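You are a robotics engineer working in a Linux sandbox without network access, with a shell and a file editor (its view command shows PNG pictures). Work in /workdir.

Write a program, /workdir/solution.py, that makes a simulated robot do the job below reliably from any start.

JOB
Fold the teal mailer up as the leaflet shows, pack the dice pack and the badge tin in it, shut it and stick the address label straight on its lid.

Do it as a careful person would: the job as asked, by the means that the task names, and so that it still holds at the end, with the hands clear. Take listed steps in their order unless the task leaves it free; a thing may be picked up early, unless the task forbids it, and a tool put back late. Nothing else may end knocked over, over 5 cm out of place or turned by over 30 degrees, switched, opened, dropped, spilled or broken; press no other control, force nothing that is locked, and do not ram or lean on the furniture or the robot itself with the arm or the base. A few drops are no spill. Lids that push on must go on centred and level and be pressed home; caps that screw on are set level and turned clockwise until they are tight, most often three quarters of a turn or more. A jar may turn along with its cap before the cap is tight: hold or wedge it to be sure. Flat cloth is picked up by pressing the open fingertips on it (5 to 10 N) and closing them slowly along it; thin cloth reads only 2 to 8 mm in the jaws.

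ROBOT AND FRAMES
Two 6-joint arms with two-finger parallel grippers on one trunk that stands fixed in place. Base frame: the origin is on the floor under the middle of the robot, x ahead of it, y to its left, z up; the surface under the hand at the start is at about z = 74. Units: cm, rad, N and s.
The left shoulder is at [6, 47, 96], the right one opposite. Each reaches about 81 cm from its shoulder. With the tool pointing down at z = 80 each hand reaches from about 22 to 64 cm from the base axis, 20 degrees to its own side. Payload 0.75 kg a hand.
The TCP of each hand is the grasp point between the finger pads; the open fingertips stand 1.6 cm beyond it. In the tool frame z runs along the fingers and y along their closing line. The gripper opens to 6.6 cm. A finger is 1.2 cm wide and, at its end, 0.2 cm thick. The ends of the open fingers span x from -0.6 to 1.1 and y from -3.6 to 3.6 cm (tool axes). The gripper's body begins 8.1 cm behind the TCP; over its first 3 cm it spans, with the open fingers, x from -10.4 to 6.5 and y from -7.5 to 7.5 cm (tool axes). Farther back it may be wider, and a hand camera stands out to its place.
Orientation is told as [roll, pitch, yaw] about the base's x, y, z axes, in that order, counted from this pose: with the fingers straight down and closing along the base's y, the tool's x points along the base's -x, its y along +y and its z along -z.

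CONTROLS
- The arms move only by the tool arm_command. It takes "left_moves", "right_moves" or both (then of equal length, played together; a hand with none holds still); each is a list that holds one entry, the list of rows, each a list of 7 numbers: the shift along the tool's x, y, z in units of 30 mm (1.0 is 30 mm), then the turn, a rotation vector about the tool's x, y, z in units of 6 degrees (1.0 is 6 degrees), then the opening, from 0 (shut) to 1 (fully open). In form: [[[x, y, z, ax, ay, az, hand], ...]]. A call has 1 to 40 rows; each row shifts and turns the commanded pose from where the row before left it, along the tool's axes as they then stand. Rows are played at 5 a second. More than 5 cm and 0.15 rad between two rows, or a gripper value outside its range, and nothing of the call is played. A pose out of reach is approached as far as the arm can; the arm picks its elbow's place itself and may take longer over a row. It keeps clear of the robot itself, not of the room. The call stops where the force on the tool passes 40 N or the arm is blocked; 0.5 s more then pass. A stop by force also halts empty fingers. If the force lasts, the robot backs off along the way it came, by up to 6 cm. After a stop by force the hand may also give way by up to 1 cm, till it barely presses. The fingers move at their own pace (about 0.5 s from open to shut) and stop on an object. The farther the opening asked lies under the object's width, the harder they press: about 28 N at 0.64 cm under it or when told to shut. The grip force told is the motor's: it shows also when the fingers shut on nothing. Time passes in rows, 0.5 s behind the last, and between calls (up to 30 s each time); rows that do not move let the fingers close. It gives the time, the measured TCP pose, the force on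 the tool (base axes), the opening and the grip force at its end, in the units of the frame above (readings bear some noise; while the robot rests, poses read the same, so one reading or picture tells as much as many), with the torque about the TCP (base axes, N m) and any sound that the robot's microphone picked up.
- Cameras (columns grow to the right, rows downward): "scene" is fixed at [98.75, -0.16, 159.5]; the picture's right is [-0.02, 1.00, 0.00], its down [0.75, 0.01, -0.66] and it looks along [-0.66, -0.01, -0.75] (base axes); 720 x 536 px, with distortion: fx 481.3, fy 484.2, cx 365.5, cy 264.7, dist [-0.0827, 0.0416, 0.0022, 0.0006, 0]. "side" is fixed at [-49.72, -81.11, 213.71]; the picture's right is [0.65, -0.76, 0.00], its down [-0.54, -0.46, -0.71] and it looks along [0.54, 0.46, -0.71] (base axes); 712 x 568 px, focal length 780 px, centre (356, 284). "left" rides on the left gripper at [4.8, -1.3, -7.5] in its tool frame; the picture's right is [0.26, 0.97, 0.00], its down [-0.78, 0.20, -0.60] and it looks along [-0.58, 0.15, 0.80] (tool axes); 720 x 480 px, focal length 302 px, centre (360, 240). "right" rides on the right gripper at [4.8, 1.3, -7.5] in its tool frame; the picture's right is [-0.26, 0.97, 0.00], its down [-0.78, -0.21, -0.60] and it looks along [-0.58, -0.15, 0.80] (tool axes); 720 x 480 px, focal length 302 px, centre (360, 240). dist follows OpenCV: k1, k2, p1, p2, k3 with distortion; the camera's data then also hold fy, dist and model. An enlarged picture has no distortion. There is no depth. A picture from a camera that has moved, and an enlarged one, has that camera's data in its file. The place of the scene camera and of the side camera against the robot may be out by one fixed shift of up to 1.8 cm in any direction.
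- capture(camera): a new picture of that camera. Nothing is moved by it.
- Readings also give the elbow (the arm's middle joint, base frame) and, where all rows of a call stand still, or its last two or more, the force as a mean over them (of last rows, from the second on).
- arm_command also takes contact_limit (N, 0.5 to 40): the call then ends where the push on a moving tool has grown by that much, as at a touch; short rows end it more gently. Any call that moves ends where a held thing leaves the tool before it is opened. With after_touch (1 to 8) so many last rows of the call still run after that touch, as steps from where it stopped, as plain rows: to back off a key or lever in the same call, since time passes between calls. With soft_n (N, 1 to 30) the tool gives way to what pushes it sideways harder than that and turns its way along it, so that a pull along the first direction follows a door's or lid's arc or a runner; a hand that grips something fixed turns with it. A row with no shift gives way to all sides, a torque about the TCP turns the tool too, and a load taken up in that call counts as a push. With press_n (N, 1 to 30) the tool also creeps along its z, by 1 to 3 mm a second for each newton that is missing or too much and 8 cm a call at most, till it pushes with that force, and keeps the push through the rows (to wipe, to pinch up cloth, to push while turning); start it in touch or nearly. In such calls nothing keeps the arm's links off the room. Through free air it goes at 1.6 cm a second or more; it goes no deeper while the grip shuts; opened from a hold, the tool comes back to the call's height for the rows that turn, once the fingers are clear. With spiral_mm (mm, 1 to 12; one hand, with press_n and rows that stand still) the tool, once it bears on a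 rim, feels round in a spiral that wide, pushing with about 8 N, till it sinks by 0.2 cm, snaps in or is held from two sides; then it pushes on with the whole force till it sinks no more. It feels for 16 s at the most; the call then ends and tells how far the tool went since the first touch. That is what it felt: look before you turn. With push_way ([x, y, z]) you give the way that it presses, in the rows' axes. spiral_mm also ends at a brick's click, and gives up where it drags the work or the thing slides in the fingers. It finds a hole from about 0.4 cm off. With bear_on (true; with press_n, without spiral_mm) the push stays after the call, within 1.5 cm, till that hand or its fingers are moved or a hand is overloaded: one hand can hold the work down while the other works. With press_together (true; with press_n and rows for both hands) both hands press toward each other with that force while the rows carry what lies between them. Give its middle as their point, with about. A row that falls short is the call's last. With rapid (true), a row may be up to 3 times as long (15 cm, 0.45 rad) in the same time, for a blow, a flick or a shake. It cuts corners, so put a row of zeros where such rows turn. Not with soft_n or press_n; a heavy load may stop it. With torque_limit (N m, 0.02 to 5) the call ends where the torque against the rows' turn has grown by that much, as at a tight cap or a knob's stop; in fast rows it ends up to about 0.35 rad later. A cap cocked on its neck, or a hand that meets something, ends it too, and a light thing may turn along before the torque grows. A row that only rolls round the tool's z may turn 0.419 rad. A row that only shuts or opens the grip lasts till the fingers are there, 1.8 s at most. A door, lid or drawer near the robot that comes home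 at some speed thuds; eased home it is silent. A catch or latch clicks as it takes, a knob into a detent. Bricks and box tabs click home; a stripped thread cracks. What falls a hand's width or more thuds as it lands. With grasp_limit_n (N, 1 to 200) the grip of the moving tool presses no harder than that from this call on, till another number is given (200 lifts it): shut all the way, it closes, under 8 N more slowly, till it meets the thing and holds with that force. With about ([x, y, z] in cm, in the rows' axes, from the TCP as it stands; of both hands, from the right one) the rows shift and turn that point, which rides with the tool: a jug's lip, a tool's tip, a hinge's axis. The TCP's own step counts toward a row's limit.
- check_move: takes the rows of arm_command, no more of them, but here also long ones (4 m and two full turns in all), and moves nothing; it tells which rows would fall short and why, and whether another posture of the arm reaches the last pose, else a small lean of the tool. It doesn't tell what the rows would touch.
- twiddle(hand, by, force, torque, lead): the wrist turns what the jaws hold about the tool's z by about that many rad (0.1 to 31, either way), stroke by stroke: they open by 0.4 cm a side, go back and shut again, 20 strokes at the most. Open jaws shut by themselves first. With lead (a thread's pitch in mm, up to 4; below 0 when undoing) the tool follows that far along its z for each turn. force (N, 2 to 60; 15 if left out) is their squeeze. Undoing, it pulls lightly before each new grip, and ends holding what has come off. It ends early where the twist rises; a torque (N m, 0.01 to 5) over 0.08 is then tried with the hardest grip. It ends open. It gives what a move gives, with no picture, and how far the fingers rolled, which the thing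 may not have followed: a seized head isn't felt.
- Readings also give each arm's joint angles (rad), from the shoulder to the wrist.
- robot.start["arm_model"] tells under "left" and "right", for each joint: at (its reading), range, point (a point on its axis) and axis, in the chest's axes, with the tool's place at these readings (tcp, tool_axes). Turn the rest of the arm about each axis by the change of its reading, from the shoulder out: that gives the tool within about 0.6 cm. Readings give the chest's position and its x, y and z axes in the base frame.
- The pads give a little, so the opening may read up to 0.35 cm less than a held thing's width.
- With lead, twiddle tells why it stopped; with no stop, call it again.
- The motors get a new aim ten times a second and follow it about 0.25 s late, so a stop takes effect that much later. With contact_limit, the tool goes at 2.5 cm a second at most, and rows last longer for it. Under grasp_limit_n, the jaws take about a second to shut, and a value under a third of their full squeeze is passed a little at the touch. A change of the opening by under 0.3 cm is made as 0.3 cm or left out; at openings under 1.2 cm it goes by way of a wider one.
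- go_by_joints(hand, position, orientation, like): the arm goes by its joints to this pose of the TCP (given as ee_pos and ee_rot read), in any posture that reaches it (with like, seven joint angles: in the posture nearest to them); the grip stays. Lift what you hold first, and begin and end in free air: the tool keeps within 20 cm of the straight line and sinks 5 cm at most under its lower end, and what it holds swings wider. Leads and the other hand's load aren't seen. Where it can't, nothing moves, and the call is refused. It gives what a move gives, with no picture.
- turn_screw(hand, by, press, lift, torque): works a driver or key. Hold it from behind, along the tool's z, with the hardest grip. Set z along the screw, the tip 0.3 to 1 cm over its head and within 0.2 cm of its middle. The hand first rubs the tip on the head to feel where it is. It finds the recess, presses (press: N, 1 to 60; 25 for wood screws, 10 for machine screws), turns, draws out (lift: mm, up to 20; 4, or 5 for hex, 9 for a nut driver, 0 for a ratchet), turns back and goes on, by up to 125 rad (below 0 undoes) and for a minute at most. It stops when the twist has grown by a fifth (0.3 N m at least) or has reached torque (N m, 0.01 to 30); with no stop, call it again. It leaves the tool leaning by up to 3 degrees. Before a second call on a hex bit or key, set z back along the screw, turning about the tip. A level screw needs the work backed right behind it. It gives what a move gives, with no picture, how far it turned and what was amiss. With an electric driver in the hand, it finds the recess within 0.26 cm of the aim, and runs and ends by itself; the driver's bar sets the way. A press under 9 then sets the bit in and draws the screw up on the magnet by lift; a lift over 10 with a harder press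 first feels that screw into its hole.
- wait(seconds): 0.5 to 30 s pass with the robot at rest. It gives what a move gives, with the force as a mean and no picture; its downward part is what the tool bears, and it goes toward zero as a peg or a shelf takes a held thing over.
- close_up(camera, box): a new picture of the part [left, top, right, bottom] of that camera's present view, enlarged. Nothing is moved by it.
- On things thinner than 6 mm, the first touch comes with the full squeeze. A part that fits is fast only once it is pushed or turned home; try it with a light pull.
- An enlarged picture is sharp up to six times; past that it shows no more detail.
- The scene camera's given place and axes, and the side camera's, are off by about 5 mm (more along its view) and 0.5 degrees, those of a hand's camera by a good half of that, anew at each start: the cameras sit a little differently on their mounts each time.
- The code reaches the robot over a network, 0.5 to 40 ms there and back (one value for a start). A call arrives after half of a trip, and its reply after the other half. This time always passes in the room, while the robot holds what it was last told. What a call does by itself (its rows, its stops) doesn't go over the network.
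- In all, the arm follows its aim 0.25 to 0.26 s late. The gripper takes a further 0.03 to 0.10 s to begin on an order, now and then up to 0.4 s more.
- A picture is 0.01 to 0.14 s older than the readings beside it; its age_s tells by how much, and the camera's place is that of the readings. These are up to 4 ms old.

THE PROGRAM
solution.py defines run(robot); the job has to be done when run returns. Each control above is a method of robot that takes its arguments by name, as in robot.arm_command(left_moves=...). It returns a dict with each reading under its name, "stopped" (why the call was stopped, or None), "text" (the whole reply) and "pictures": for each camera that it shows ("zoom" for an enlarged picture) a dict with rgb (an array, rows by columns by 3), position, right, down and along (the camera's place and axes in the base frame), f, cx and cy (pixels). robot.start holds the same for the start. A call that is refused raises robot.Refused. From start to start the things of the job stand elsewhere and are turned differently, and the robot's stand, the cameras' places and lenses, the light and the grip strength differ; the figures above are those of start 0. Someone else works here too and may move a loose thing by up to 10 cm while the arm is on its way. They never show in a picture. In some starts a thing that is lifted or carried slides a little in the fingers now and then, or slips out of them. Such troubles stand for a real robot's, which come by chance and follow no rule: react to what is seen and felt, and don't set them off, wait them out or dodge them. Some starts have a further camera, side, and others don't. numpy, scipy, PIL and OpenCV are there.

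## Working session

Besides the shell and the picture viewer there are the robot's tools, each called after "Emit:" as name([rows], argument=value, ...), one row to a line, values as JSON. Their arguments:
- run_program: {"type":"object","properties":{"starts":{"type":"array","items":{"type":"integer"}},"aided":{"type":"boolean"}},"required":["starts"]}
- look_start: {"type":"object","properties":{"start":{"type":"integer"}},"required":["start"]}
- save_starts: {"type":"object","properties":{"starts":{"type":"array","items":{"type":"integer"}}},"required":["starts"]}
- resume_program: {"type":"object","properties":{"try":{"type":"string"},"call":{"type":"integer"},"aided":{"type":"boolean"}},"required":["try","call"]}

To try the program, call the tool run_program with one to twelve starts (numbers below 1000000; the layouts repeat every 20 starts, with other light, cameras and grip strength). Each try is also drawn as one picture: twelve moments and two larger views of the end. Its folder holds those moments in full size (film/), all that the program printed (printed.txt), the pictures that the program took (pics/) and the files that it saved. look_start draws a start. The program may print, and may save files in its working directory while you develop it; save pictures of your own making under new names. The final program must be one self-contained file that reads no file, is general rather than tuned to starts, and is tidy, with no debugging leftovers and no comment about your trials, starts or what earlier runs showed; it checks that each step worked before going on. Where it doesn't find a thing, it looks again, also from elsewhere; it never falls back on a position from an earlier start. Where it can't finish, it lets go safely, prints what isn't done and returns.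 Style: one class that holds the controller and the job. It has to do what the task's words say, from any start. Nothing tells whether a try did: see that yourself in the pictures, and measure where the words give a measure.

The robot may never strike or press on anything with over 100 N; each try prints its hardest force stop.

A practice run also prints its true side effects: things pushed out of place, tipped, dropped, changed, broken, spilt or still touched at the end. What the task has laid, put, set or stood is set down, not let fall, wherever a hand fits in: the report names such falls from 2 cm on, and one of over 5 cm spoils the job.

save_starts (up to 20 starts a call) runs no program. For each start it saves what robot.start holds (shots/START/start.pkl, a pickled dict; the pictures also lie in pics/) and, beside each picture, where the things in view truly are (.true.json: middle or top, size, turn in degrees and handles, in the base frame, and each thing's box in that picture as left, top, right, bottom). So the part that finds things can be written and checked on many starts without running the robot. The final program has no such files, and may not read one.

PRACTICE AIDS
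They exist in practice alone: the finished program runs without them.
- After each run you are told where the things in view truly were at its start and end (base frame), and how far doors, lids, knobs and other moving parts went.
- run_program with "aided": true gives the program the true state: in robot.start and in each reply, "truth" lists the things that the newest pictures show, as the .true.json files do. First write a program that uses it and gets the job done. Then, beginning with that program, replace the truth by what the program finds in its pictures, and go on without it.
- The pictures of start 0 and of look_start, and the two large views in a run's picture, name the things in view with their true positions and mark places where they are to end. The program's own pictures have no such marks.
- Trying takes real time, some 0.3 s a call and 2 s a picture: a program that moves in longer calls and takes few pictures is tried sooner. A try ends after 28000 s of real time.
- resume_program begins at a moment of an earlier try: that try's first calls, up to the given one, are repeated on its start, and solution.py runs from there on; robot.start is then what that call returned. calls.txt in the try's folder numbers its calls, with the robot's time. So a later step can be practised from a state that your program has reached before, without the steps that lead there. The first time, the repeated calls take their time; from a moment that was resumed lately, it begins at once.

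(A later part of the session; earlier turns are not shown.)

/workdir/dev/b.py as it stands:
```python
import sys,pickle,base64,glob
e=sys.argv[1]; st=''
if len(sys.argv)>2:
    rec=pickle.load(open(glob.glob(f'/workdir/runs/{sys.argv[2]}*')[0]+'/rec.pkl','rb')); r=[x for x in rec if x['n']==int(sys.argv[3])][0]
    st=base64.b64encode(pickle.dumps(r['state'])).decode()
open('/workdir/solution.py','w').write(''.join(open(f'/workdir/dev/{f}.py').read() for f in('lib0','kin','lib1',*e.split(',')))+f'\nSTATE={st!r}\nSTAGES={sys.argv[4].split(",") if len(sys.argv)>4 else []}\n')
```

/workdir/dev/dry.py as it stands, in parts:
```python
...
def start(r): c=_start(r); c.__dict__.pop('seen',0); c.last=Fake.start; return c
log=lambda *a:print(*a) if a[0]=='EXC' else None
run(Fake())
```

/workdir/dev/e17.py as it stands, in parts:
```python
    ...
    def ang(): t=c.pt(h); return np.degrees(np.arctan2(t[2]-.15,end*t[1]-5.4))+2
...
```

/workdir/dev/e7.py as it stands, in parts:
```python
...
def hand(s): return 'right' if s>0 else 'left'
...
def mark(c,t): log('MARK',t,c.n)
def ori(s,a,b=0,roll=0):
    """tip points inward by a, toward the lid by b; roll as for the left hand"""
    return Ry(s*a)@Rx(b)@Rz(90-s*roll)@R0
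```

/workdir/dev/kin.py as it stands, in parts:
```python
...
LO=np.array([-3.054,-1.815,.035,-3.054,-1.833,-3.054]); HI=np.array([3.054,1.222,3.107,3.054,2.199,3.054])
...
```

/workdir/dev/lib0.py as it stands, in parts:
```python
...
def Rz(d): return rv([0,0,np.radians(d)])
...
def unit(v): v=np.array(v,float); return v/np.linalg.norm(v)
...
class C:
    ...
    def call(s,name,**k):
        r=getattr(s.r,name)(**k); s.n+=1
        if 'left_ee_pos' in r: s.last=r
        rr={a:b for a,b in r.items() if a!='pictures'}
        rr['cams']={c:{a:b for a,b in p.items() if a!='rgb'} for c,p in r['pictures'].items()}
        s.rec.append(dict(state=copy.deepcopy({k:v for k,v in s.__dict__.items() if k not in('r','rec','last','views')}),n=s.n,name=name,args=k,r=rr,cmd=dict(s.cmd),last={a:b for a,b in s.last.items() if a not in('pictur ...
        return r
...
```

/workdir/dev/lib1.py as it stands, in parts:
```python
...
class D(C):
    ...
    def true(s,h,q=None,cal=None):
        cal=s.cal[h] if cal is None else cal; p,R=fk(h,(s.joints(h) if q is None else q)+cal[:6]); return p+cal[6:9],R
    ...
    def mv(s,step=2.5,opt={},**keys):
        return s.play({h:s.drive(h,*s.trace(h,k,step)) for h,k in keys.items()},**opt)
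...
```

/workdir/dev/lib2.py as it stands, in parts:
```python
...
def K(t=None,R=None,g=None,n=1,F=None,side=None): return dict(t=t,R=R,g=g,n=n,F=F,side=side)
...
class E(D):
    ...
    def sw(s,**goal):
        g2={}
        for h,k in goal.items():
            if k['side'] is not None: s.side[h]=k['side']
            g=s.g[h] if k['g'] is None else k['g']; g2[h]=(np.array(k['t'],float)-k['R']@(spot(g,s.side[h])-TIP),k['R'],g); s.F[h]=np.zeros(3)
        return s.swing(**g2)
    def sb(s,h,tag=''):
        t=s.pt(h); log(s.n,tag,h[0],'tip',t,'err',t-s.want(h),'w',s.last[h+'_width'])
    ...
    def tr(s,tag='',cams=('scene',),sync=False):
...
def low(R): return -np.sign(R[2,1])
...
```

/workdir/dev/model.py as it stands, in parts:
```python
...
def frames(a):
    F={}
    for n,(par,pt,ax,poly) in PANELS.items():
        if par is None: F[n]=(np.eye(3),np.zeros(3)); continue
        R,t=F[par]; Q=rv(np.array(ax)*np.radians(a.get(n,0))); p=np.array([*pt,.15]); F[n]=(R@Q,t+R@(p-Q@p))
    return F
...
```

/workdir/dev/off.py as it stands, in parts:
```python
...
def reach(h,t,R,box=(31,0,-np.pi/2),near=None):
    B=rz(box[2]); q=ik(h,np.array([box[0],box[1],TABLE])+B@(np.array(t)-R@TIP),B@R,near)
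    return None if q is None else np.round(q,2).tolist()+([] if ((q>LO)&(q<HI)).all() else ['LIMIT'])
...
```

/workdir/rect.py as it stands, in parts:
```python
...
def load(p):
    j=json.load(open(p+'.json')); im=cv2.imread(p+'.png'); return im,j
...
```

View /workdir/v/a.png

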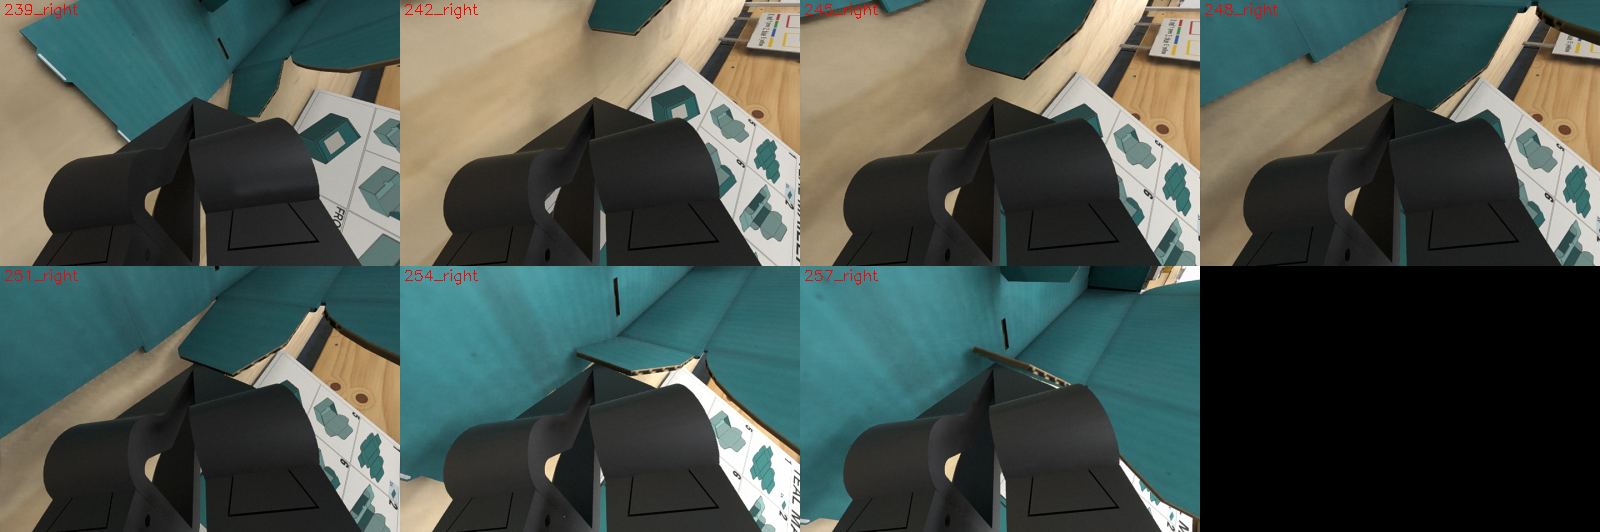

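```bash
cd /workdir
cat > dev/e21.py <<'E'
def wedge(f,t,r1=3,r2=3,X=-2.5):
    F=frames({'back':89,'lid':f+1,'tuck':t}); (Q,o),(Q2,o2)=F['lid'],F['tuck']
    return o+Q@[X,21.73-r1,0],o2+Q2@[X,21.73+r2,0],Q[:,2],Q2[:,2]
def strip(c,s=1):
    h=hand(s); R=ori(s,42,0); c.sw(**{h:K((s*16,-1,12),R,0,side=0)}); c.mv(**{h:[K((s*9.6,0,8),side=low(R)),K((s*9.05,0,6.9),n=2),K((s*9.05,0,6.22),n=3),K(F=-9*Z,n=4)]}); c.sb(h,'strip')
def shut(c):
    h='left'; cams=('scene','right'); c.busy=['tuck','lid']; c.ang.update(tuck=43,lid=3)
    strip(c); c.tr('held',cams,sync=True)
    O=lambda b:ori(-1,6,b,-90); R=O(0); fs=int(np.sign(-R[1,1]))
    c.mv(left=[K((-2.5,-3,23),O(45),1.,side=0),K((-2.5,3.5,23),O(5))])
    def both(f,t,r,F=0):
        A,B,nl,nt=wedge(f,t,r,r); d=A-B; return K((A+B)/2,O(np.degrees(np.arctan2(d[2],d[1]))),(np.linalg.norm(d)-.0)/6.6,side=0)
    for f,t,b,g in((3,43,0,1),(3,70,-3,1),(5,95,-8,.9),(8,112,-14,.68)):
        A,B,nl,nt=wedge(f,t,3,3.3); c.mv(left=[K(B,O(b),g,n=4,side=fs)]); c.sb(h); c.tr((f,t),cams)
    for f in(15,30,45,58,67):
        c.mv(left=[both(f-5,118,3),both(f,118 if f<60 else 113,3)]); c.sb(h); c.tr(f,cams)
    mark(c,'entered'); press(c)
def press(c):
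    h='left'; cams=('scene','right'); O=lambda b:ori(-1,6,b,-90); R=O(0); fs=int(np.sign(-R[1,1]))
    A=lambda f:wedge(f,90)[0]
    c.mv(left=[K(A(68),g=1,side=-fs,n=4)]); c.tr('open',cams)
    for f,F in((76,1),(84,2),(90,3),(92,6)): c.mv(left=[K(A(f),O(25),F=-F*Z,n=4)]); c.sb(h); c.tr(f,cams)
    c.call('wait',seconds=6); c.mv(left=[K(A(88),F=0,n=2),K(A(90)+[0,-1,7])]); c.tr('let go',cams); c.call('wait',seconds=10); c.tr('later',cams)
    c.mv(right=[K(F=0,n=2),K((13,0,11))]); c.ang.update(lid=90,tuck=90); c.busy=[]; c.tr('end',cams,sync=True); mark(c,'shut')
E
python3 dev/b.py lib2,model,e7,e13,e15,e17,e18,e19,e20,e21 048 291 shut && python3 dev/dry.py
```

```text
299 c.mv(left=[both(f-5,118,3),both(f,11 | 3  lelbow=0.57
```

Emit:
resume_program(try="048_start14", call=291, aided=true)

```text
start 14: the program ran to its end; ended at 631 s after 43 calls; force stops 1, the hardest at 40 N; side effects: mailer lid is still touched; mailer flap is still touched; mailer right roll is still touched; picture: runs/050_start14/film.png
truly, at the start (base frame, cm): teal mailer middle [32.6, 1.7, 74.1], turned -103.0 degrees; dice pack middle [39.8, 39.2, 74.9], turned -36.0 degrees; teal mailer inside top [33.0, 1.7, 74.3], turned -103.0 degrees; badge tin middle [49.3, 39.2, 74.8], turned -11.0 degrees; address label middle [34.6, -36.4, 81.5], turned -88.0 degrees; teal mailer right back ear middle [38.1, -11.1, 74.1], turned to 0.0 degrees (shut 90.0, open 0.0); teal mailer right outer wall middle [29.9, -10.3, 74.1], turned to -0.0 degrees (shut 90.0, open 0.0); teal mailer right wall top middle [29.2, -13.5, 74.1], turned to 0.0 degrees (shut 90.0, open 0.0); teal mailer right inner wall middle [28.5, -16.6, 74.1], turned to 0.0 degrees (shut 90.0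, open 0.0); teal mailer back wall middle [40.7, -0.1, 74.1], turned to -0.0 degrees (shut 90.0, open 0.0); teal mailer right front ear middle [22.1, -7.6, 74.1], turned to -0.0 degrees (shut 90.0, open 0.0); teal mailer right lid wing middle [46.5, -12.0, 74.1], turned to 0.0 degrees (shut 90.0, open 0.0); teal mailer left inner wall middle [36.6, 20.1, 74.1], turned to 0.0 degrees (shut 90.0, open 0.0); teal mailer left wall top middle [35.9, 17.0, 74.1], turned to 0.0 degrees (shut 90.0, open 0.0); teal mailer lid middle [48.7, -1.8, 74.1], turned to -0.0 degrees (shut 90.0, open 0.0); teal mailer front wall middle [24.4, 3.5, 74.1], turned to 0.0 degrees (shut 90.0, open 0.0)
truly, at the end (base frame, cm): teal mailer middle [39.4, 2.0, 74.1], turned -89.0 degrees; dice pack middle [38.1, 5.6, 75.2], turned -179.0 degrees; teal mailer inside top [39.8, 2.0, 74.3], turned -89.0 degrees; badge tin middle [38.5, -1.0, 75.1], turned -40.0 degrees; address label middle [34.6, -36.4, 81.5], turned -88.0 degrees; teal mailer right wall top middle [39.5, -7.1, 80.0], turned to 92.6 degrees (shut 90.0, open 0.0); teal mailer right lid wing middle [39.5, -5.9, 81.1], turned to 99.2 degrees (shut 90.0, open 0.0); teal mailer tuck flap middle [34.5, 1.9, 83.7], turned to 83.1 degrees (shut 90.0, open 0.0); teal mailer right outer wall middle [39.5, -7.4, 77.1], turned to 89.5 degrees (shut 90.0, open 0.0); teal mailer right inner wall middle [39.4, -6.7, 77.1], turned to 86.7 degrees (shut 90.0, open 0.0); teal mailer lid middle [40.6, 2.0, 82.9], turned to 59.3 degrees (shut 90.0, open 0.0); teal mailer front wall middle [33.9, 1.9, 77.1], turned to 89.6 degrees (shut 90.0, open 0.0); teal mailer left lid wing middle [39.3, 10.0, 81.1], turned to 95.0 degrees (shut 90.0, open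 0.0); teal mailer left wall top middle [39.3, 11.0, 80.1], turned to 86.3 degrees (shut 90.0, open 0.0); teal mailer left front ear middle [36.2, 11.0, 77.0], turned to 89.5 degrees (shut 90.0, open 0.0); teal mailer left inner wall middle [39.3, 10.6, 77.2], turned to 93.0 degrees (shut 90.0, open 0.0)
truly, parts that move: teal mailer right back ear turns from 90 (shut) to 0 (open) degrees: 0 at the start, -66.7 to 0 on the way, -66.7 at the end; teal mailer right outer wall turns from 90 (shut) to 0 (open) degrees: -0 at the start, -0 to 90 on the way, 89.5 at the end; teal mailer right wall top turns from 90 (shut) to 0 (open) degrees: 0 at the start, -0.1 to 93.3 on the way, 92.6 at the end; teal mailer right inner wall turns from 90 (shut) to 0 (open) degrees: 0 at the start, 0 to 110.3 on the way, 86.7 at the end; teal mailer back wall turns from 90 (shut) to 0 (open) degrees: -0 at the start, -0 to 91 on the way, 91 at the end; teal mailer right front ear turns from 90 (shut) to 0 (open) degrees: -0 at the start, -0 to 95.5 on the way, 89.5 at the end; teal mailer right lid wing turns from 90 (shut) to 0 (open) degrees: 0 at the start, 0 to 171.4 on the way, 99.2 at the end; teal mailer left inner wall turns from 90 (shut) to 0 (open) degrees: 0 at the start, 0 to 94.9 on the way, 93 at the end
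```

```bash
cd /workdir && dev/l; dev/m . 4 400 '*right'
```

```text
/workdir/runs/050_start14
292 T start [39.3 2.0 74.1] -89.0 0 l=4.8 tf=42.6
294 strip r tip [9.08 -0.06 6.1] err [0.03 -0.06 -0.12] w 0.0
296 T held [39.3 2.0 74.2] -89.0 1 
298  l tip [-2.7 2.66 19.18] err [-0.2 -0.02 0.31] w 6.58
300 T (3 43) [39.3 2.0 74.2] -89.0 0 tf=43.6
301  l tip [-2.63 1.9 17.79] err [-0.13 0.05 0.22] w 6.58
303 T (3 70) [39.3 2.0 74.1] -89.0 0 l=9.3 tf=57.0
304  l tip [-2.62 1.28 16.78] err [-0.12 -0.04 0.77] w 6.02
306 T (5 95) [39.3 2.0 74.1] -89.0 0 l=11.5 tf=74.5
307  l tip [-2.61 1.11 15.62] err [-0.11 -0.01 0.77] w 4.51
309 T (8 112) [39.3 2.0 74.1] -89.0 0 l=12.9 tf=98.3
310  l tip [-2.5 2.18 14.85] err [0.0 0.07 1.12] w 3.43
312 T 15 [39.3 2.0 74.1] -89.0 0 bw=89.1 l=16.0
313  l tip [-2.52 0.11 13.62] err [-0.02 -0.13 1.03] w 3.39
315 T 30 [39.3 2.0 74.1] -89.0 0 bw=90.3 l=28.5 tf=101.4
316  l tip [-2.35 -1.43 11.8] err [0.15 -0.15 0.8] w 3.36
318 T 45 [39.3 2.0 74.1] -89.0 0 bw=91.0 l=40.9 tf=108.3
319  l tip [-2.33 -2.54 10.06] err [0.17 -0.32 0.71] w 3.39
321 T 58 [39.3 2.0 74.1] -89.0 0 l=54.4 tf=107.5
322  l tip [-2.29 -3.16 8.39] err [0.21 -0.39 0.28] w 3.46
324 T 67 [39.4 2.0 74.1] -89.0 0 l=65.5 tf=104.3
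MARK entered 324
327 T open [39.4 2.0 74.1] -89.0 0 l=61.6 tf=84.0
328  l tip [-2.6 -0.47 10.2] err [-0.1 1.21 2.21] w 6.61
330 T 76 [39.4 2.0 74.1] -89.0 0 l=55.3 tf=82.5
331  l tip [-2.56 -0.4 10.0] err [-0.06 1.48 3.03] w 6.65
333 T 84 [39.4 2.0 74.1] -89.0 0 l=58.0 tf=81.5
STOP stopped in row 4 (left hand): the force on the tool passed its limit at 40 N (the readings are from after the stop); the commanded pose is now the measured one
EXC Stop('stopped in row 4 (left hand): the force on the tool passed its limit at 40 N (the readings are from after the stop); the commanded pose is now the measured one')
```

View /workdir/v/a.png

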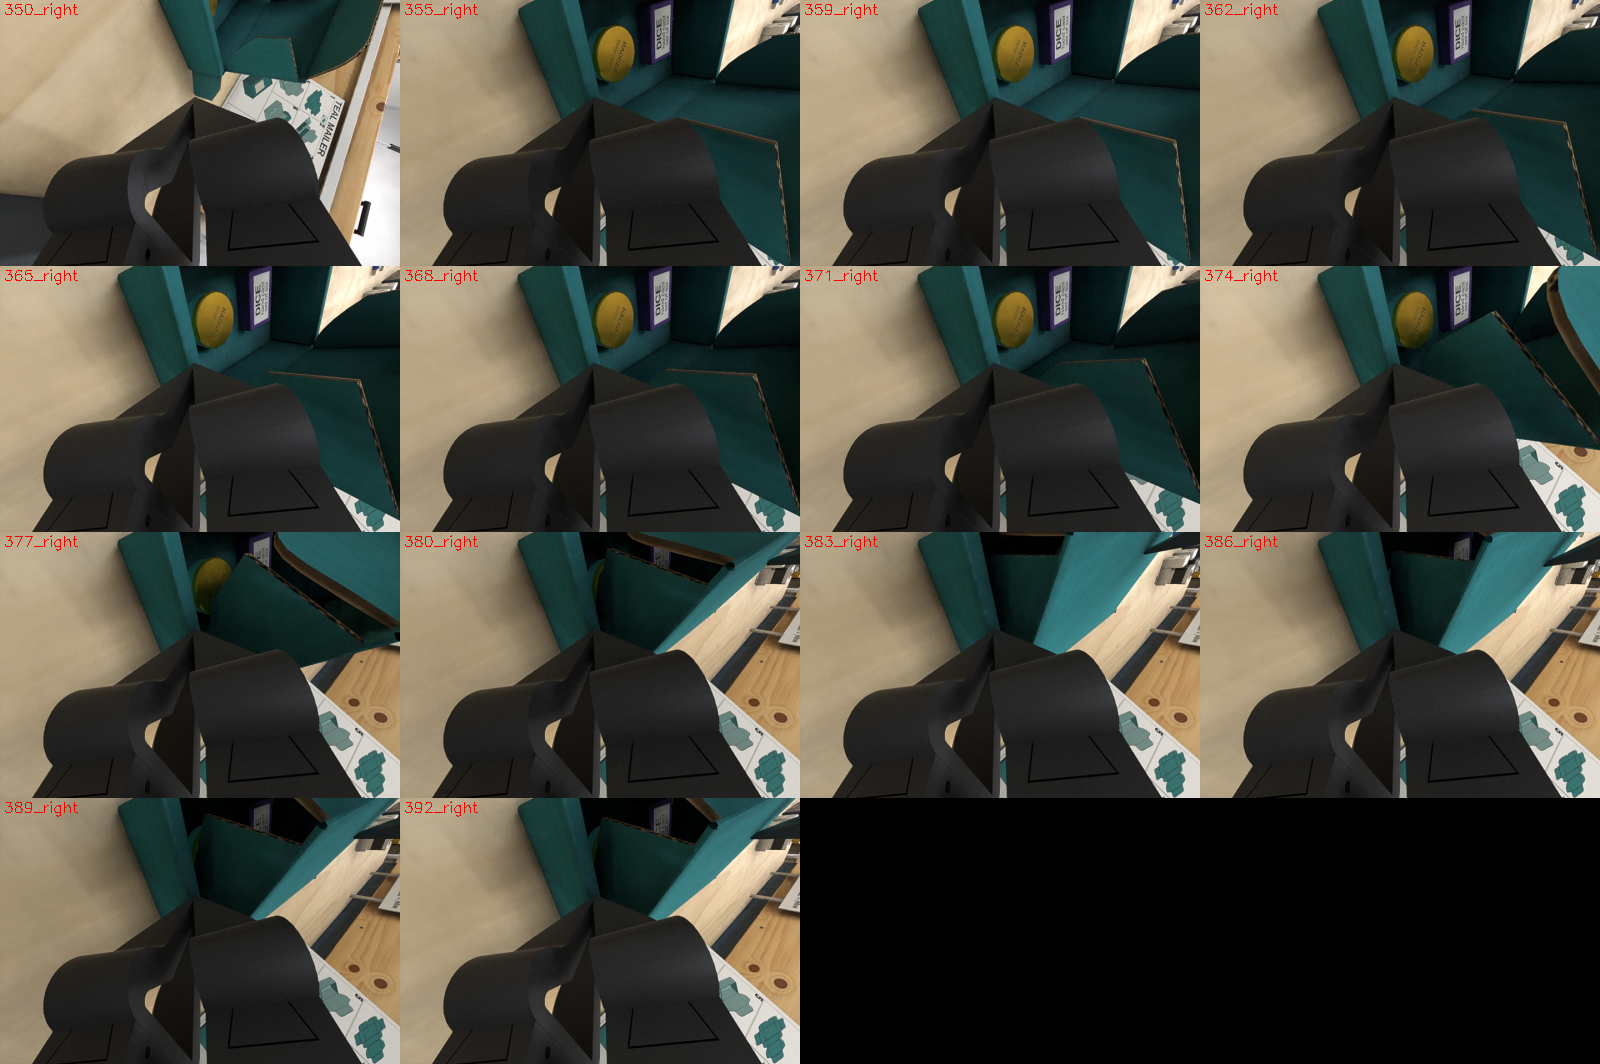

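```bash
cd /workdir && python3 - <<'E'
s=open('dev/e21.py').read()
a=s.index("    def both"); b=s.index("    c.call('wait',seconds=6)")
s=s[:a]+'''    def both(f,t,r,F=0):
        A,B,nl,nt=wedge(f,t,r,r); d=A-B; R=O(np.degrees(np.arctan2(d[2],d[1]))); return K((A+B)/2,R,np.linalg.norm(d)/6.6,side=0,F=F*R[:,2],n=2)
    c.mv(left=[K(wedge(f,t,3,3.3)[1],O(b),g,n=4,side=fs,F=-F*Z) for f,t,b,g,F in((3,43,0,1,0),(6,70,-3,1,2),(9,95,-8,.95,3),(10,112,-12,.75,3))]); c.sb(h); c.tr('curled',cams)
    for f in(20,35,50,60,67):
        c.mv(left=[both(f-5,128,3.2,3),both(f,128 if f<65 else 122,3.2 if f<65 else 2.9,3)]); c.sb(h); c.tr(f,cams)
    mark(c,'entered'); press(c)
def press(c):
    h='left'; cams=('scene','right'); O=lambda b:ori(-1,6,b,-90); R=O(0); fs=int(np.sign(-R[1,1]))
    A=lambda f:wedge(f,90,2.6)[0]
    for f,b,F in((73,25,1),(79,12,1),(85,0,2),(90,-8,3),(92,-10,6)): c.mv(left=[K(A(f),O(b),F=-F*Z,n=4,side=-fs)]); c.sb(h); c.tr(f,cams)
'''+s[b:]
open('dev/e21.py','w').write(s)
E
python3 dev/b.py lib2,model,e7,e13,e15,e17,e18,e19,e20,e21 048 291 shut && python3 dev/dry.py
```

```text
(no output)
```

Emit:
resume_program(try="048_start14", call=291, aided=true)

```text
start 14: the program ran to its end; ended at 651 s after 49 calls; force stops 0; side effects: none; picture: runs/051_start14/film.png
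truly, at the start (base frame, cm): teal mailer middle [32.6, 1.7, 74.1], turned -103.0 degrees; dice pack middle [39.8, 39.2, 74.9], turned -36.0 degrees; teal mailer inside top [33.0, 1.7, 74.3], turned -103.0 degrees; badge tin middle [49.3, 39.2, 74.8], turned -11.0 degrees; address label middle [34.6, -36.4, 81.5], turned -88.0 degrees; teal mailer right back ear middle [38.1, -11.1, 74.1], turned to 0.0 degrees (shut 90.0, open 0.0); teal mailer right outer wall middle [29.9, -10.3, 74.1], turned to -0.0 degrees (shut 90.0, open 0.0); teal mailer right wall top middle [29.2, -13.5, 74.1], turned to 0.0 degrees (shut 90.0, open 0.0); teal mailer right inner wall middle [28.5, -16.6, 74.1], turned to 0.0 degrees (shut 90.0, open 0.0); teal mailer back wall middle [40.7, -0.1, 74.1], turned to -0.0 degrees (shut 90.0, open 0.0); teal mailer right front ear middle [22.1, -7.6, 74.1], turned to -0.0 degrees (shut 90.0, open 0.0); teal mailer right lid wing middle [46.5, -12.0, 74.1], turned to 0.0 degrees (shut 90.0, open 0.0); teal mailer left inner wall middle [36.6, 20.1, 74.1], turned to 0.0 degrees (shut 90.0, open 0.0); teal mailer left wall top middle [35.9, 17.0, 74.1], turned to 0.0 degrees (shut 90.0, open 0.0); teal mailer lid middle [48.7, -1.8, 74.1], turned to -0.0 degrees (shut 90.0, open 0.0); teal mailer front wall middle [24.4, 3.5, 74.1], turned to 0.0 degrees (shut 90.0, open 0.0)
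truly, at the end (base frame, cm): teal mailer middle [39.7, 2.0, 74.1], turned -91.0 degrees; dice pack middle [38.6, 5.6, 75.2], turned 180.0 degrees; teal mailer inside top [40.1, 1.9, 74.3], turned -91.0 degrees; badge tin middle [38.8, -1.0, 75.1], turned -42.0 degrees; address label middle [34.6, -36.4, 81.5], turned -88.0 degrees; teal mailer right wall top middle [39.5, -7.1, 80.0], turned to 92.6 degrees (shut 90.0, open 0.0); teal mailer right outer wall middle [39.5, -7.4, 77.1], turned to 89.5 degrees (shut 90.0, open 0.0); teal mailer right lid wing middle [39.6, -5.9, 77.7], turned to 99.2 degrees (shut 90.0, open 0.0); teal mailer right inner wall middle [39.5, -6.7, 77.1], turned to 86.7 degrees (shut 90.0, open 0.0); teal mailer lid middle [39.8, 2.0, 79.8], turned to 91.2 degrees (shut 90.0, open 0.0); teal mailer front wall middle [34.3, 2.1, 77.1], turned to 89.2 degrees (shut 90.0, open 0.0); teal mailer left wall top middle [39.9, 11.0, 80.1], turned to 86.3 degrees (shut 90.0, open 0.0); teal mailer tuck flap middle [34.6, 2.1, 77.0], turned to 88.4 degrees (shut 90.0, open 0.0); teal mailer left lid wing middle [40.0, 10.0, 77.7], turned to 95.0 degrees (shut 90.0, open 0.0); teal mailer left inner wall middle [39.9, 10.6, 77.2], turned to 93.0 degrees (shut 90.0, open 0.0); teal mailer left outer wall middle [39.9, 11.3, 77.1], turned to 89.5 degrees (shut 90.0, open 0.0)
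truly, parts that move: teal mailer right back ear turns from 90 (shut) to 0 (open) degrees: 0 at the start, -66.7 to 0 on the way, -66.7 at the end; teal mailer right outer wall turns from 90 (shut) to 0 (open) degrees: -0 at the start, -0 to 89.5 on the way, 89.5 at the end; teal mailer right wall top turns from 90 (shut) to 0 (open) degrees: 0 at the start, 0 to 92.6 on the way, 92.6 at the end; teal mailer right inner wall turns from 90 (shut) to 0 (open) degrees: 0 at the start, 0 to 86.8 on the way, 86.7 at the end; teal mailer back wall turns from 90 (shut) to 0 (open) degrees: -0 at the start, -0 to 91.3 on the way, 91.2 at the end; teal mailer right front ear turns from 90 (shut) to 0 (open) degrees: -0 at the start, -0 to 89.5 on the way, 89.5 at the end; teal mailer right lid wing turns from 90 (shut) to 0 (open) degrees: 0 at the start, 0 to 99.3 on the way, 99.2 at the end; teal mailer left inner wall turns from 90 (shut) to 0 (open) degrees: 0 at the start, 0 to 93 on the way, 93 at the end
```

```bash
cd /workdir && dev/l
```

```text
/workdir/runs/051_start14
292 T start [39.3 2.0 74.1] -89.0 0 l=4.8 tf=42.6
294 strip r tip [9.13 -0.02 6.07] err [0.08 -0.02 -0.15] w 0.0
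296 T held [39.3 2.0 74.3] -89.0 1 
298  l tip [-2.82 1.01 14.9] err [-0.32 0.2 0.2] w 4.93
300 T curled [39.4 2.0 74.1] -89.0 0 l=13.1 tf=109.6
301  l tip [-2.7 1.72 13.9] err [-0.2 0.08 0.84] w 3.01
303 T 20 [39.5 2.0 74.1] -90.0 0 bw=90.8 l=17.6 tf=116.2
304  l tip [-2.73 -0.1 12.65] err [-0.23 -0.05 0.83] w 3.01
306 T 35 [39.5 2.0 74.1] -90.0 0 l=32.1
307  l tip [-2.69 -1.47 10.9] err [-0.19 -0.12 0.72] w 3.01
309 T 50 [39.5 1.9 74.1] -90.0 0 l=48.4
310  l tip [-2.62 -2.1 9.08] err [-0.12 -0.13 0.15] w 2.97
312 T 60 [39.7 1.9 74.1] -91.0 0 l=63.4
313  l tip [-2.63 -2.3 8.38] err [-0.13 0.29 0.2] w 3.01
315 T 67 [39.7 1.9 74.1] -91.0 0 bw=89.3 l=67.6
MARK entered 315
316  l tip [-2.72 -1.61 8.84] err [-0.22 0.34 0.37] w 2.9
318 T 73 [39.7 1.9 74.1] -91.0 0 bw=91.0 l=70.2 tf=103.1
319  l tip [-2.7 -1.81 7.91] err [-0.2 0.35 0.23] w 3.22
321 T 79 [39.7 1.9 74.1] -91.0 0 l=76.5 tf=100.3
322  l tip [-2.75 -2.06 7.06] err [-0.25 0.23 0.19] w 3.22
324 T 85 [39.7 1.9 74.1] -91.0 0 l=82.7 tf=96.3
325  l tip [-2.7 -2.1 6.19] err [-0.2 0.24 0.0] w 3.18
327 T 90 [39.7 1.9 74.1] -91.0 0 l=89.1 tf=90.5
328  l tip [-2.82 -2.24 5.87] err [-0.32 0.1 -0.05] w 3.18
330 T 92 [39.7 1.9 74.1] -91.0 0 l=91.3 tf=88.3
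334 T let go [39.7 1.9 74.1] -91.0 0 
337 T later [39.7 1.9 74.1] -91.0 0 
340 T end [39.7 2.0 74.1] -91.0 0 
MARK shut 340
```

```bash
cd /workdir && cat > dev/e22.py <<'E'
def lab_frame(c):
    T=c.tr('label'); t=T.get('address label',dict(centre=[34.6,-36.4,81.5],yaw=-88)); o,B=c.B()
    return B.T@(np.array(t['centre'])+[*c.gauge[:2],0]-o),Rz(t['yaw']-np.degrees(c.box[2]))
def lab_look(c):
    p,L=lab_frame(c); log(p)
    c.mv(right=[K((18,0,16))]); c.sw(right=K(p+L@[0,-1,9],L@ori(1,0,0,180),1.,side=0)); c.tr('a',('right',))
    c.sw(right=K(p+L@[7,-3,4],L@ori(1,55,0,90),1.,side=0)); c.tr('b',('right',))
    c.call('close_up',camera='scene',box=[390,190,480,260])
E
python3 dev/b.py lib2,model,e7,e13,e15,e17,e18,e19,e20,e21,e22 051 340 lab_look && python3 dev/dry.py; python3 - <<'E'
import json
for k in (0,14):
  for f in ('scene','right','side'):
    try: j=json.load(open(f'/workdir/shots/{k}/pics/000_{f}.true.json'))
    except: continue
    j=j['things'] if isinstance(j,dict) else j
    for t in j:
        if 'label' in t['name'] or 'leaf' in t['name']: print(k,f,t)
E
```

```text
EXC ValueError('The truth value of an array with more than one element is ambiguous. Use a.any() or a.all()')
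0 scene {'name': 'address label', 'centre': [46.2, -41.4, 81.5], 'size': [8.0, 7.0, 0.0], 'yaw': -125.0, 'tilt': 0, 'foot_top_z': [81.5, 81.6], 'box': [130, 307, 183, 351]}
0 right {'name': 'address label', 'centre': [46.2, -41.4, 81.5], 'size': [8.0, 7.0, 0.0], 'yaw': -125.0, 'tilt': 0, 'foot_top_z': [81.5, 81.6], 'box': [124, 218, 193, 264]}
0 side {'name': 'address label', 'centre': [46.2, -41.4, 81.5], 'size': [8.0, 7.0, 0.0], 'yaw': -125.0, 'tilt': 0, 'foot_top_z': [81.5, 81.6], 'box': [487, 378, 532, 415]}
14 scene {'name': 'address label', 'centre': [34.6, -36.4, 81.5], 'size': [8.0, 7.0, 0.0], 'yaw': -88.0, 'tilt': 0, 'foot_top_z': [81.5, 81.6], 'box': [419, 224, 447, 240]}
14 right {'name': 'address label', 'centre': [34.6, -36.4, 81.5], 'size': [8.0, 7.0, 0.0], 'yaw': -88.0, 'tilt': 0, 'foot_top_z': [81.5, 81.6], 'box': [0, 92, 137, 187]}
14 side {'name': 'address label', 'centre': [34.6, -36.4, 81.5], 'size': [8.0, 7.0, 0.0], 'yaw': -88.0, 'tilt': 0, 'foot_top_z': [81.5, 81.6], 'box': [394, 198, 427, 219]}
```

Emit:
resume_program(try="051_start14", call=340, aided=true)

```text
start 14: the program ran to its end; ended at 679 s after 10 calls; force stops 0; side effects: none; picture: runs/052_start14/film.png
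truly, at the start (base frame, cm): teal mailer middle [32.6, 1.7, 74.1], turned -103.0 degrees; dice pack middle [39.8, 39.2, 74.9], turned -36.0 degrees; teal mailer inside top [33.0, 1.7, 74.3], turned -103.0 degrees; badge tin middle [49.3, 39.2, 74.8], turned -11.0 degrees; address label middle [34.6, -36.4, 81.5], turned -88.0 degrees; teal mailer right back ear middle [38.1, -11.1, 74.1], turned to 0.0 degrees (shut 90.0, open 0.0); teal mailer right outer wall middle [29.9, -10.3, 74.1], turned to -0.0 degrees (shut 90.0, open 0.0); teal mailer right wall top middle [29.2, -13.5, 74.1], turned to 0.0 degrees (shut 90.0, open 0.0); teal mailer right inner wall middle [28.5, -16.6, 74.1], turned to 0.0 degrees (shut 90.0, open 0.0); teal mailer back wall middle [40.7, -0.1, 74.1], turned to -0.0 degrees (shut 90.0, open 0.0); teal mailer right front ear middle [22.1, -7.6, 74.1], turned to -0.0 degrees (shut 90.0, open 0.0); teal mailer right lid wing middle [46.5, -12.0, 74.1], turned to 0.0 degrees (shut 90.0, open 0.0); teal mailer left inner wall middle [36.6, 20.1, 74.1], turned to 0.0 degrees (shut 90.0, open 0.0); teal mailer left wall top middle [35.9, 17.0, 74.1], turned to 0.0 degrees (shut 90.0, open 0.0); teal mailer lid middle [48.7, -1.8, 74.1], turned to -0.0 degrees (shut 90.0, open 0.0); teal mailer front wall middle [24.4, 3.5, 74.1], turned to 0.0 degrees (shut 90.0, open 0.0)
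truly, at the end (base frame, cm): teal mailer middle [39.7, 2.0, 74.1], turned -91.0 degrees; dice pack middle [38.6, 5.6, 75.2], turned 180.0 degrees; teal mailer inside top [40.1, 1.9, 74.3], turned -91.0 degrees; badge tin middle [38.8, -1.0, 75.1], turned -42.0 degrees; address label middle [34.6, -36.4, 81.5], turned -88.0 degrees; teal mailer lid middle [39.8, 2.0, 79.8], turned to 91.2 degrees (shut 90.0, open 0.0); teal mailer left wall top middle [39.9, 11.0, 80.1], turned to 86.3 degrees (shut 90.0, open 0.0); teal mailer front wall middle [34.3, 2.1, 77.1], turned to 89.2 degrees (shut 90.0, open 0.0); teal mailer tuck flap middle [34.6, 2.1, 77.0], turned to 88.4 degrees (shut 90.0, open 0.0); label feeder middle [39.4, -36.3, 77.7], turned -88.0 degrees; teal mailer left lid wing middle [40.0, 10.0, 77.7], turned to 95.0 degrees (shut 90.0, open 0.0); teal mailer left outer wall middle [39.9, 11.3, 77.1], turned to 89.5 degrees (shut 90.0, open 0.0); teal mailer right wall top middle [39.5, -7.1, 80.0], turned to 92.6 degrees (shut 90.0, open 0.0); teal mailer right lid wing middle [39.6, -5.9, 77.7], turned to 99.2 degrees (shut 90.0, open 0.0); teal mailer back wall middle [45.1, 1.8, 77.1], turned to 91.2 degrees (shut 90.0, open 0.0); teal mailer right inner wall middle [39.5, -6.7, 77.1], turned to 86.7 degrees (shut 90.0, open 0.0)
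truly, parts that move: teal mailer right back ear turns from 90 (shut) to 0 (open) degrees: 0 at the start, -69.8 to 0 on the way, -69.8 at the end; teal mailer right outer wall turns from 90 (shut) to 0 (open) degrees: -0 at the start, -0 to 89.5 on the way, 89.5 at the end; teal mailer right wall top turns from 90 (shut) to 0 (open) degrees: 0 at the start, 0 to 92.6 on the way, 92.6 at the end; teal mailer right inner wall turns from 90 (shut) to 0 (open) degrees: 0 at the start, 0 to 86.8 on the way, 86.7 at the end; teal mailer back wall turns from 90 (shut) to 0 (open) degrees: -0 at the start, -0 to 91.3 on the way, 91.2 at the end; teal mailer right front ear turns from 90 (shut) to 0 (open) degrees: -0 at the start, -0 to 89.5 on the way, 89.5 at the end; teal mailer right lid wing turns from 90 (shut) to 0 (open) degrees: 0 at the start, 0 to 99.3 on the way, 99.2 at the end; teal mailer left inner wall turns from 90 (shut) to 0 (open) degrees: 0 at the start, 0 to 93 on the way, 93 at the end
```

```bash
cd /workdir && dev/l; dev/m . 2 720 '*right' '*zoom'
```

```text
/workdir/runs/052_start14
341 T start [39.7 2.0 74.1] -91.0 0 
342 T label [39.7 2.0 74.1] -91.0 0 
[38.44 -4.75 7.5]
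346 T a [39.7 2.0 74.1] -91.0 0 
349 T b [39.7 2.0 74.1] -91.0 0 
```

View /workdir/v/a.png

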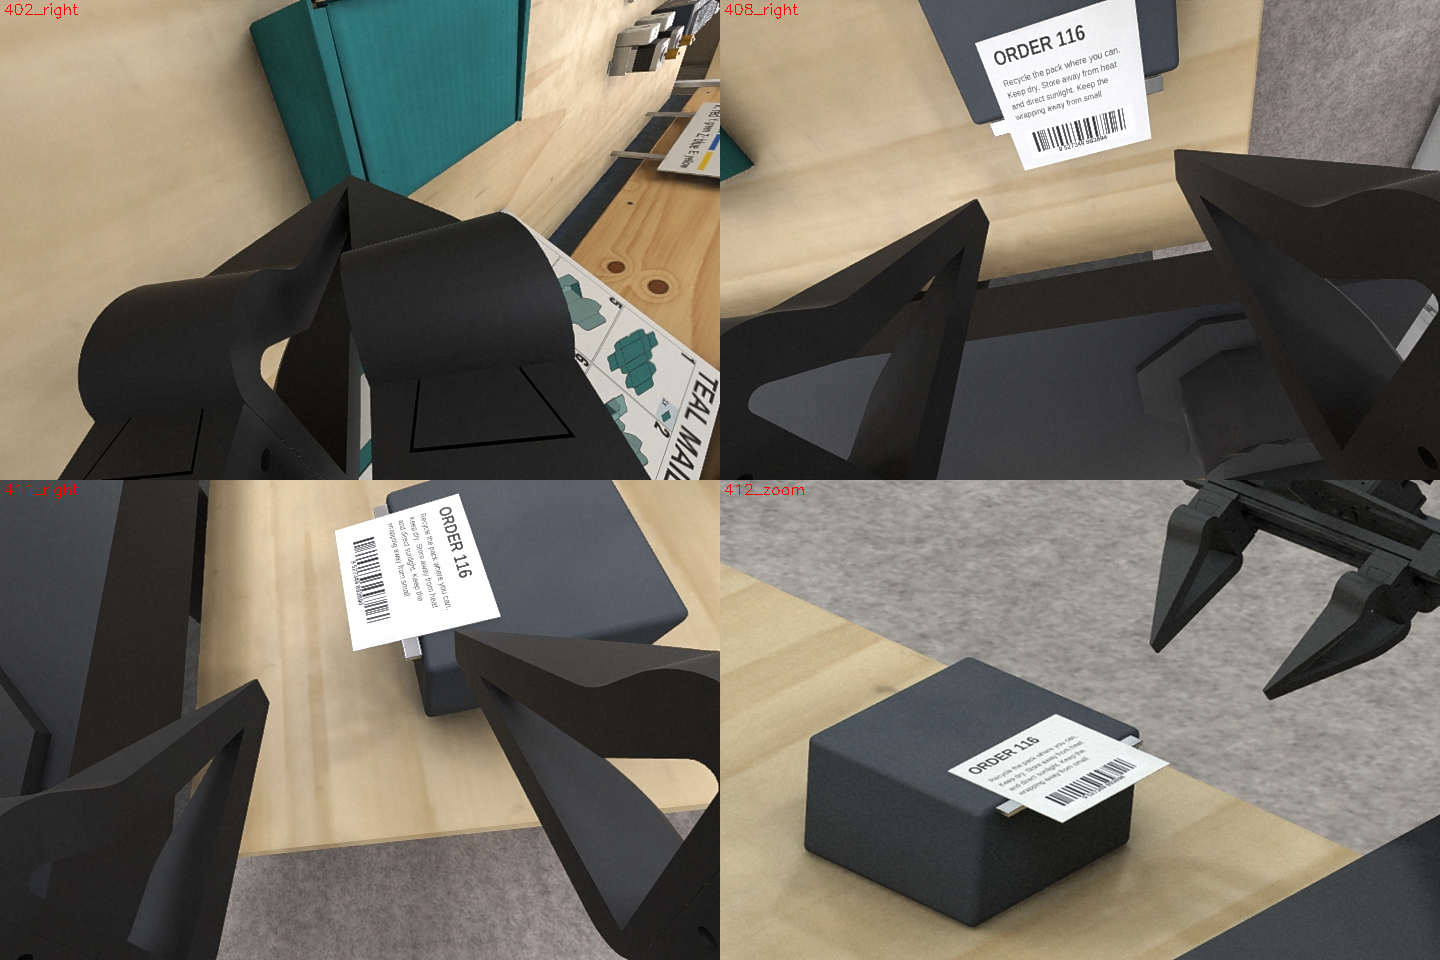

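```bash
cd /workdir && cat > /tmp/s1.py <<'E'
exec(open('/workdir/dev/off.py').read())
labs=[(46.2,-41.4,-125),(40.5,-47,-75),(38.6,-39,-59),(55.6,-47.4,-110),(57.3,-33.1,-76),(37.5,-49.5,-79),(58.4,-42.9,-69),(34.9,-33.3,-106),(33,-58.3,-80),(43,-32.9,-124),(34.6,-36.4,-88),(44.9,-55.4,-116),(34.3,-36.1,-107)]
def O(psi,lean,roll): return Rz(-psi)@ori(1,lean,0,roll)
for roll in(90,-90):
  print('roll',roll)
  for psi in(0,20,45,70,90):
    o=[]
    for x,y,yaw in labs+[(39,0,-90)]:
        q=reach('right',(3,-2.7,7.5),O(psi,72,roll),(x,y,np.radians(yaw)))
        if q is None: o.append(' --- '); continue
        q=np.array(q[:6]); m=np.minimum(q-LO,HI-q); m[2]=min(m[2],q[2]-.45); m[4]=min(m[4],q[4]-.2); o.append(f'{m.min():.1f}q{m.argmin()}')
    print(psi,*o)
E
python3 /tmp/s1.py
```

```text
roll 90
0 0.6q1 0.4q1 0.4q1 0.4q1 0.1q1 0.4q1  ---  0.5q2 0.3q4 0.6q2 0.6q1 0.5q1 0.6q2 0.5q1
20 0.5q2 0.5q1 0.5q1 0.5q1 0.3q1 0.5q1 0.1q1 0.3q2 0.5q1 0.4q2 0.6q2 0.6q1 0.3q2 0.4q3
45 0.0q3 0.6q1 0.6q1 0.6q1 0.5q1 0.6q1 0.4q1 0.1q2 0.6q1 0.3q3 0.3q2 0.6q2 0.1q2 0.3q3
70 0.5q2 0.6q2 0.6q2 0.0q3 0.6q1 0.5q2 0.5q1 0.2q2 0.6q1 0.6q2 0.1q2 0.3q3 0.2q2 0.5q1
90 0.6q1 0.4q2 0.4q2 0.5q3 -0.0q3 0.3q2 0.6q1 0.4q2 0.5q2 0.6q1 0.2q2 0.3q3 0.4q2 0.4q1
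roll -90
0 0.1q5 0.4q5 0.3q5 0.4q1 0.1q1 0.3q5  ---  -0.1q5 0.2q5 -0.0q5 0.2q5 0.4q5 -0.1q5 0.4q5
20 -0.1q5 0.3q5 0.3q5 0.4q5 0.3q1 0.3q5 0.1q1 0.2q5 0.3q5 -0.0q5 -0.0q5 0.2q5 0.2q5 0.1q5
45 -0.1q5 0.2q5 0.2q5 0.1q5 0.5q5 0.2q5 0.4q1 0.1q5 0.2q5 -0.0q5 0.2q5 -0.0q5 0.1q2 0.0q5
70 -0.0q5 -0.0q5 -0.0q5 -0.1q5 0.1q5 -0.1q5 0.4q5 0.2q2 0.1q5 -0.0q5 0.1q2 -0.0q5 0.2q2 0.4q5
90 0.1q5 0.1q5 0.1q5 0.0q5 -0.1q5 0.2q5 0.1q5 0.0q5 -0.0q5 0.2q5 0.1q2 -0.0q5 0.1q5 0.4q1
```

```bash
cd /workdir && cat >> dev/e22.py <<'E'
def lab_pick(c):
    p,L=lab_frame(c); h='right'; R=L@Rz(-25)@ori(1,72,0,90); g=p+L@[2.9,-2.6,0]; d=unit(R[:,2]*[1,1,0]); c.grasp=(g,R,L)
    def see(tag):
        T=c.tr(tag,('right','left')); t=T.get('address label'); log(t and (t['centre'],t['yaw'],t['tilt'],t['foot_top_z'])); c.sb(h)
    c.sw(left=K((14,-3,14),ori(-1,65,0,0),1.,side=0))
    c.mv(right=[K((18,0,16))]); c.sw(right=K(g-d*5+Z*5,R,.4,side=0)); c.mv(right=[K(g-d*3),K(g,n=5),K(n=2)]); see('around')
    c.mv(right=[K(g=0,n=4),K(n=3)]); see('pinched'); mark(c,'label pinched')
    for z,y in((1,0),(2.5,0),(5,.5),(8,0)): c.mv(right=[K(g+L@[0,y,z],n=5)]); see(z)
    mark(c,'label up')
E
python3 dev/b.py lib2,model,e7,e13,e15,e17,e18,e19,e20,e21,e22 051 340 lab_pick && sed -i "s/log=lambda \*a:print(\*a) if a\[0\]=='EXC' else None/log=lambda *a:print(*a) if isinstance(a[0],str) and a[0]=='EXC' else None/" dev/dry.py && python3 dev/dry.py
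```

```text
341 c.sw(left=K((14,-3,14),ori(-1,65,0,0 | 30 l.tip-/rfing+1=0.3@29
343 c.mv(right=[K((18,0,16))]); c.sw(rig | 26 r.big/feeder=0.0@16
344 c.mv(right=[K((18,0,16))]); c.sw(rig | 10 r.tip+/feeder=0.0@2 r.fing/feeder=0.0@2 r.tip-/feeder=0.0@2 r.body/feeder=0.6@2 r.big/table=0.3@2
346 for z,y in((1,0),(2.5,0),(5,.5),(8,0 | 5 r.big/table=0.5@0
```

```bash
cd /workdir && sed -i 's/for roll in(90,-90)/for roll in(0,180)/' /tmp/s1.py && python3 /tmp/s1.py
```

```text
roll 0
0 0.6q1 0.4q1 0.4q1 0.4q1 0.1q1 0.4q1  ---  0.5q2 0.3q4 0.6q2 0.6q1 0.5q1 0.6q2 0.5q1
20 0.5q2 0.5q1 0.5q1 0.5q1 0.3q1 0.5q1 0.1q1 0.3q2 0.5q1 0.4q2 0.6q2 0.6q1 0.3q2 0.4q3
45 0.0q3 0.6q1 0.6q1 0.6q1 0.5q1 0.6q1 0.4q1 0.1q2 0.6q1 0.3q3 0.3q2 0.6q2 0.1q2 0.3q3
70 0.5q2 0.6q2 0.6q2 0.0q3 0.6q1 0.5q2 0.5q1 0.2q2 0.6q1 0.6q2 0.1q2 0.3q3 0.2q2 0.5q1
90 0.7q1 0.4q2 0.4q2 0.5q3 -0.0q3 0.3q2 0.6q1 0.4q2 0.5q2 0.6q1 0.1q2 0.3q3 0.3q2 0.4q1
roll 180
0 0.6q1 0.4q1 0.4q1 0.4q1 0.1q1 0.4q1  ---  0.5q2 0.3q4 0.5q2 0.6q1 0.5q1 0.5q2 0.5q1
20 0.5q2 0.5q1 0.5q1 0.5q1 0.3q1 0.5q1 0.1q1 0.3q2 0.5q1 0.4q2 0.6q2 0.6q1 0.3q2 0.4q3
45 -0.0q3 0.6q1 0.6q1 0.6q1 0.5q1 0.6q1 0.4q1 0.1q2 0.6q1 0.3q3 0.3q2 0.6q2 0.1q2 0.3q3
70 0.5q2 0.5q2 0.6q2 -0.0q3 0.6q1 0.5q2 0.5q1 0.2q2 0.6q1 0.6q2 0.1q2 0.3q3 0.2q2 0.5q1
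90 0.6q1 0.3q2 0.3q2 0.5q3 -0.0q3 0.3q2 0.6q1 0.4q2 0.4q2 0.6q1 0.2q2 0.3q3 0.4q2 0.4q1
```

```bash
cd /workdir && sed -i 's/L@Rz(-25)@ori(1,72,0,90)/L@Rz(-20)@ori(1,72,0,0)/; s/c.sw(left=K((14,-3,14),ori(-1,65,0,0),1.,side=0))/c.sw(left=K((-4,-3,16),ori(-1,55,0,0),1.,side=0))/; s/c.sw(right=K(g-d\*5+Z\*5,R,.4,side=0))/c.sw(right=K(g-d*5+Z*9,R,.4,side=0))/' dev/e22.py && python3 dev/b.py lib2,model,e7,e13,e15,e17,e18,e19,e20,e21,e22 051 340 lab_pick && python3 dev/dry.py
```

```text
344 c.mv(right=[K((18,0,16))]); c.sw(rig | 11 r.rail/feeder=0.0@2 r.tip-/feeder=0.0@4 r.fing/feeder=0.0@4
345 c.mv(right=[K(g=0,n=4),K(n=3)]); see | 7 r.tip+/feeder=0.0@4
346 for z,y in((1,0),(2.5,0),(5,.5),(8,0 | 5 r.tip+/feeder=0.1@0
```

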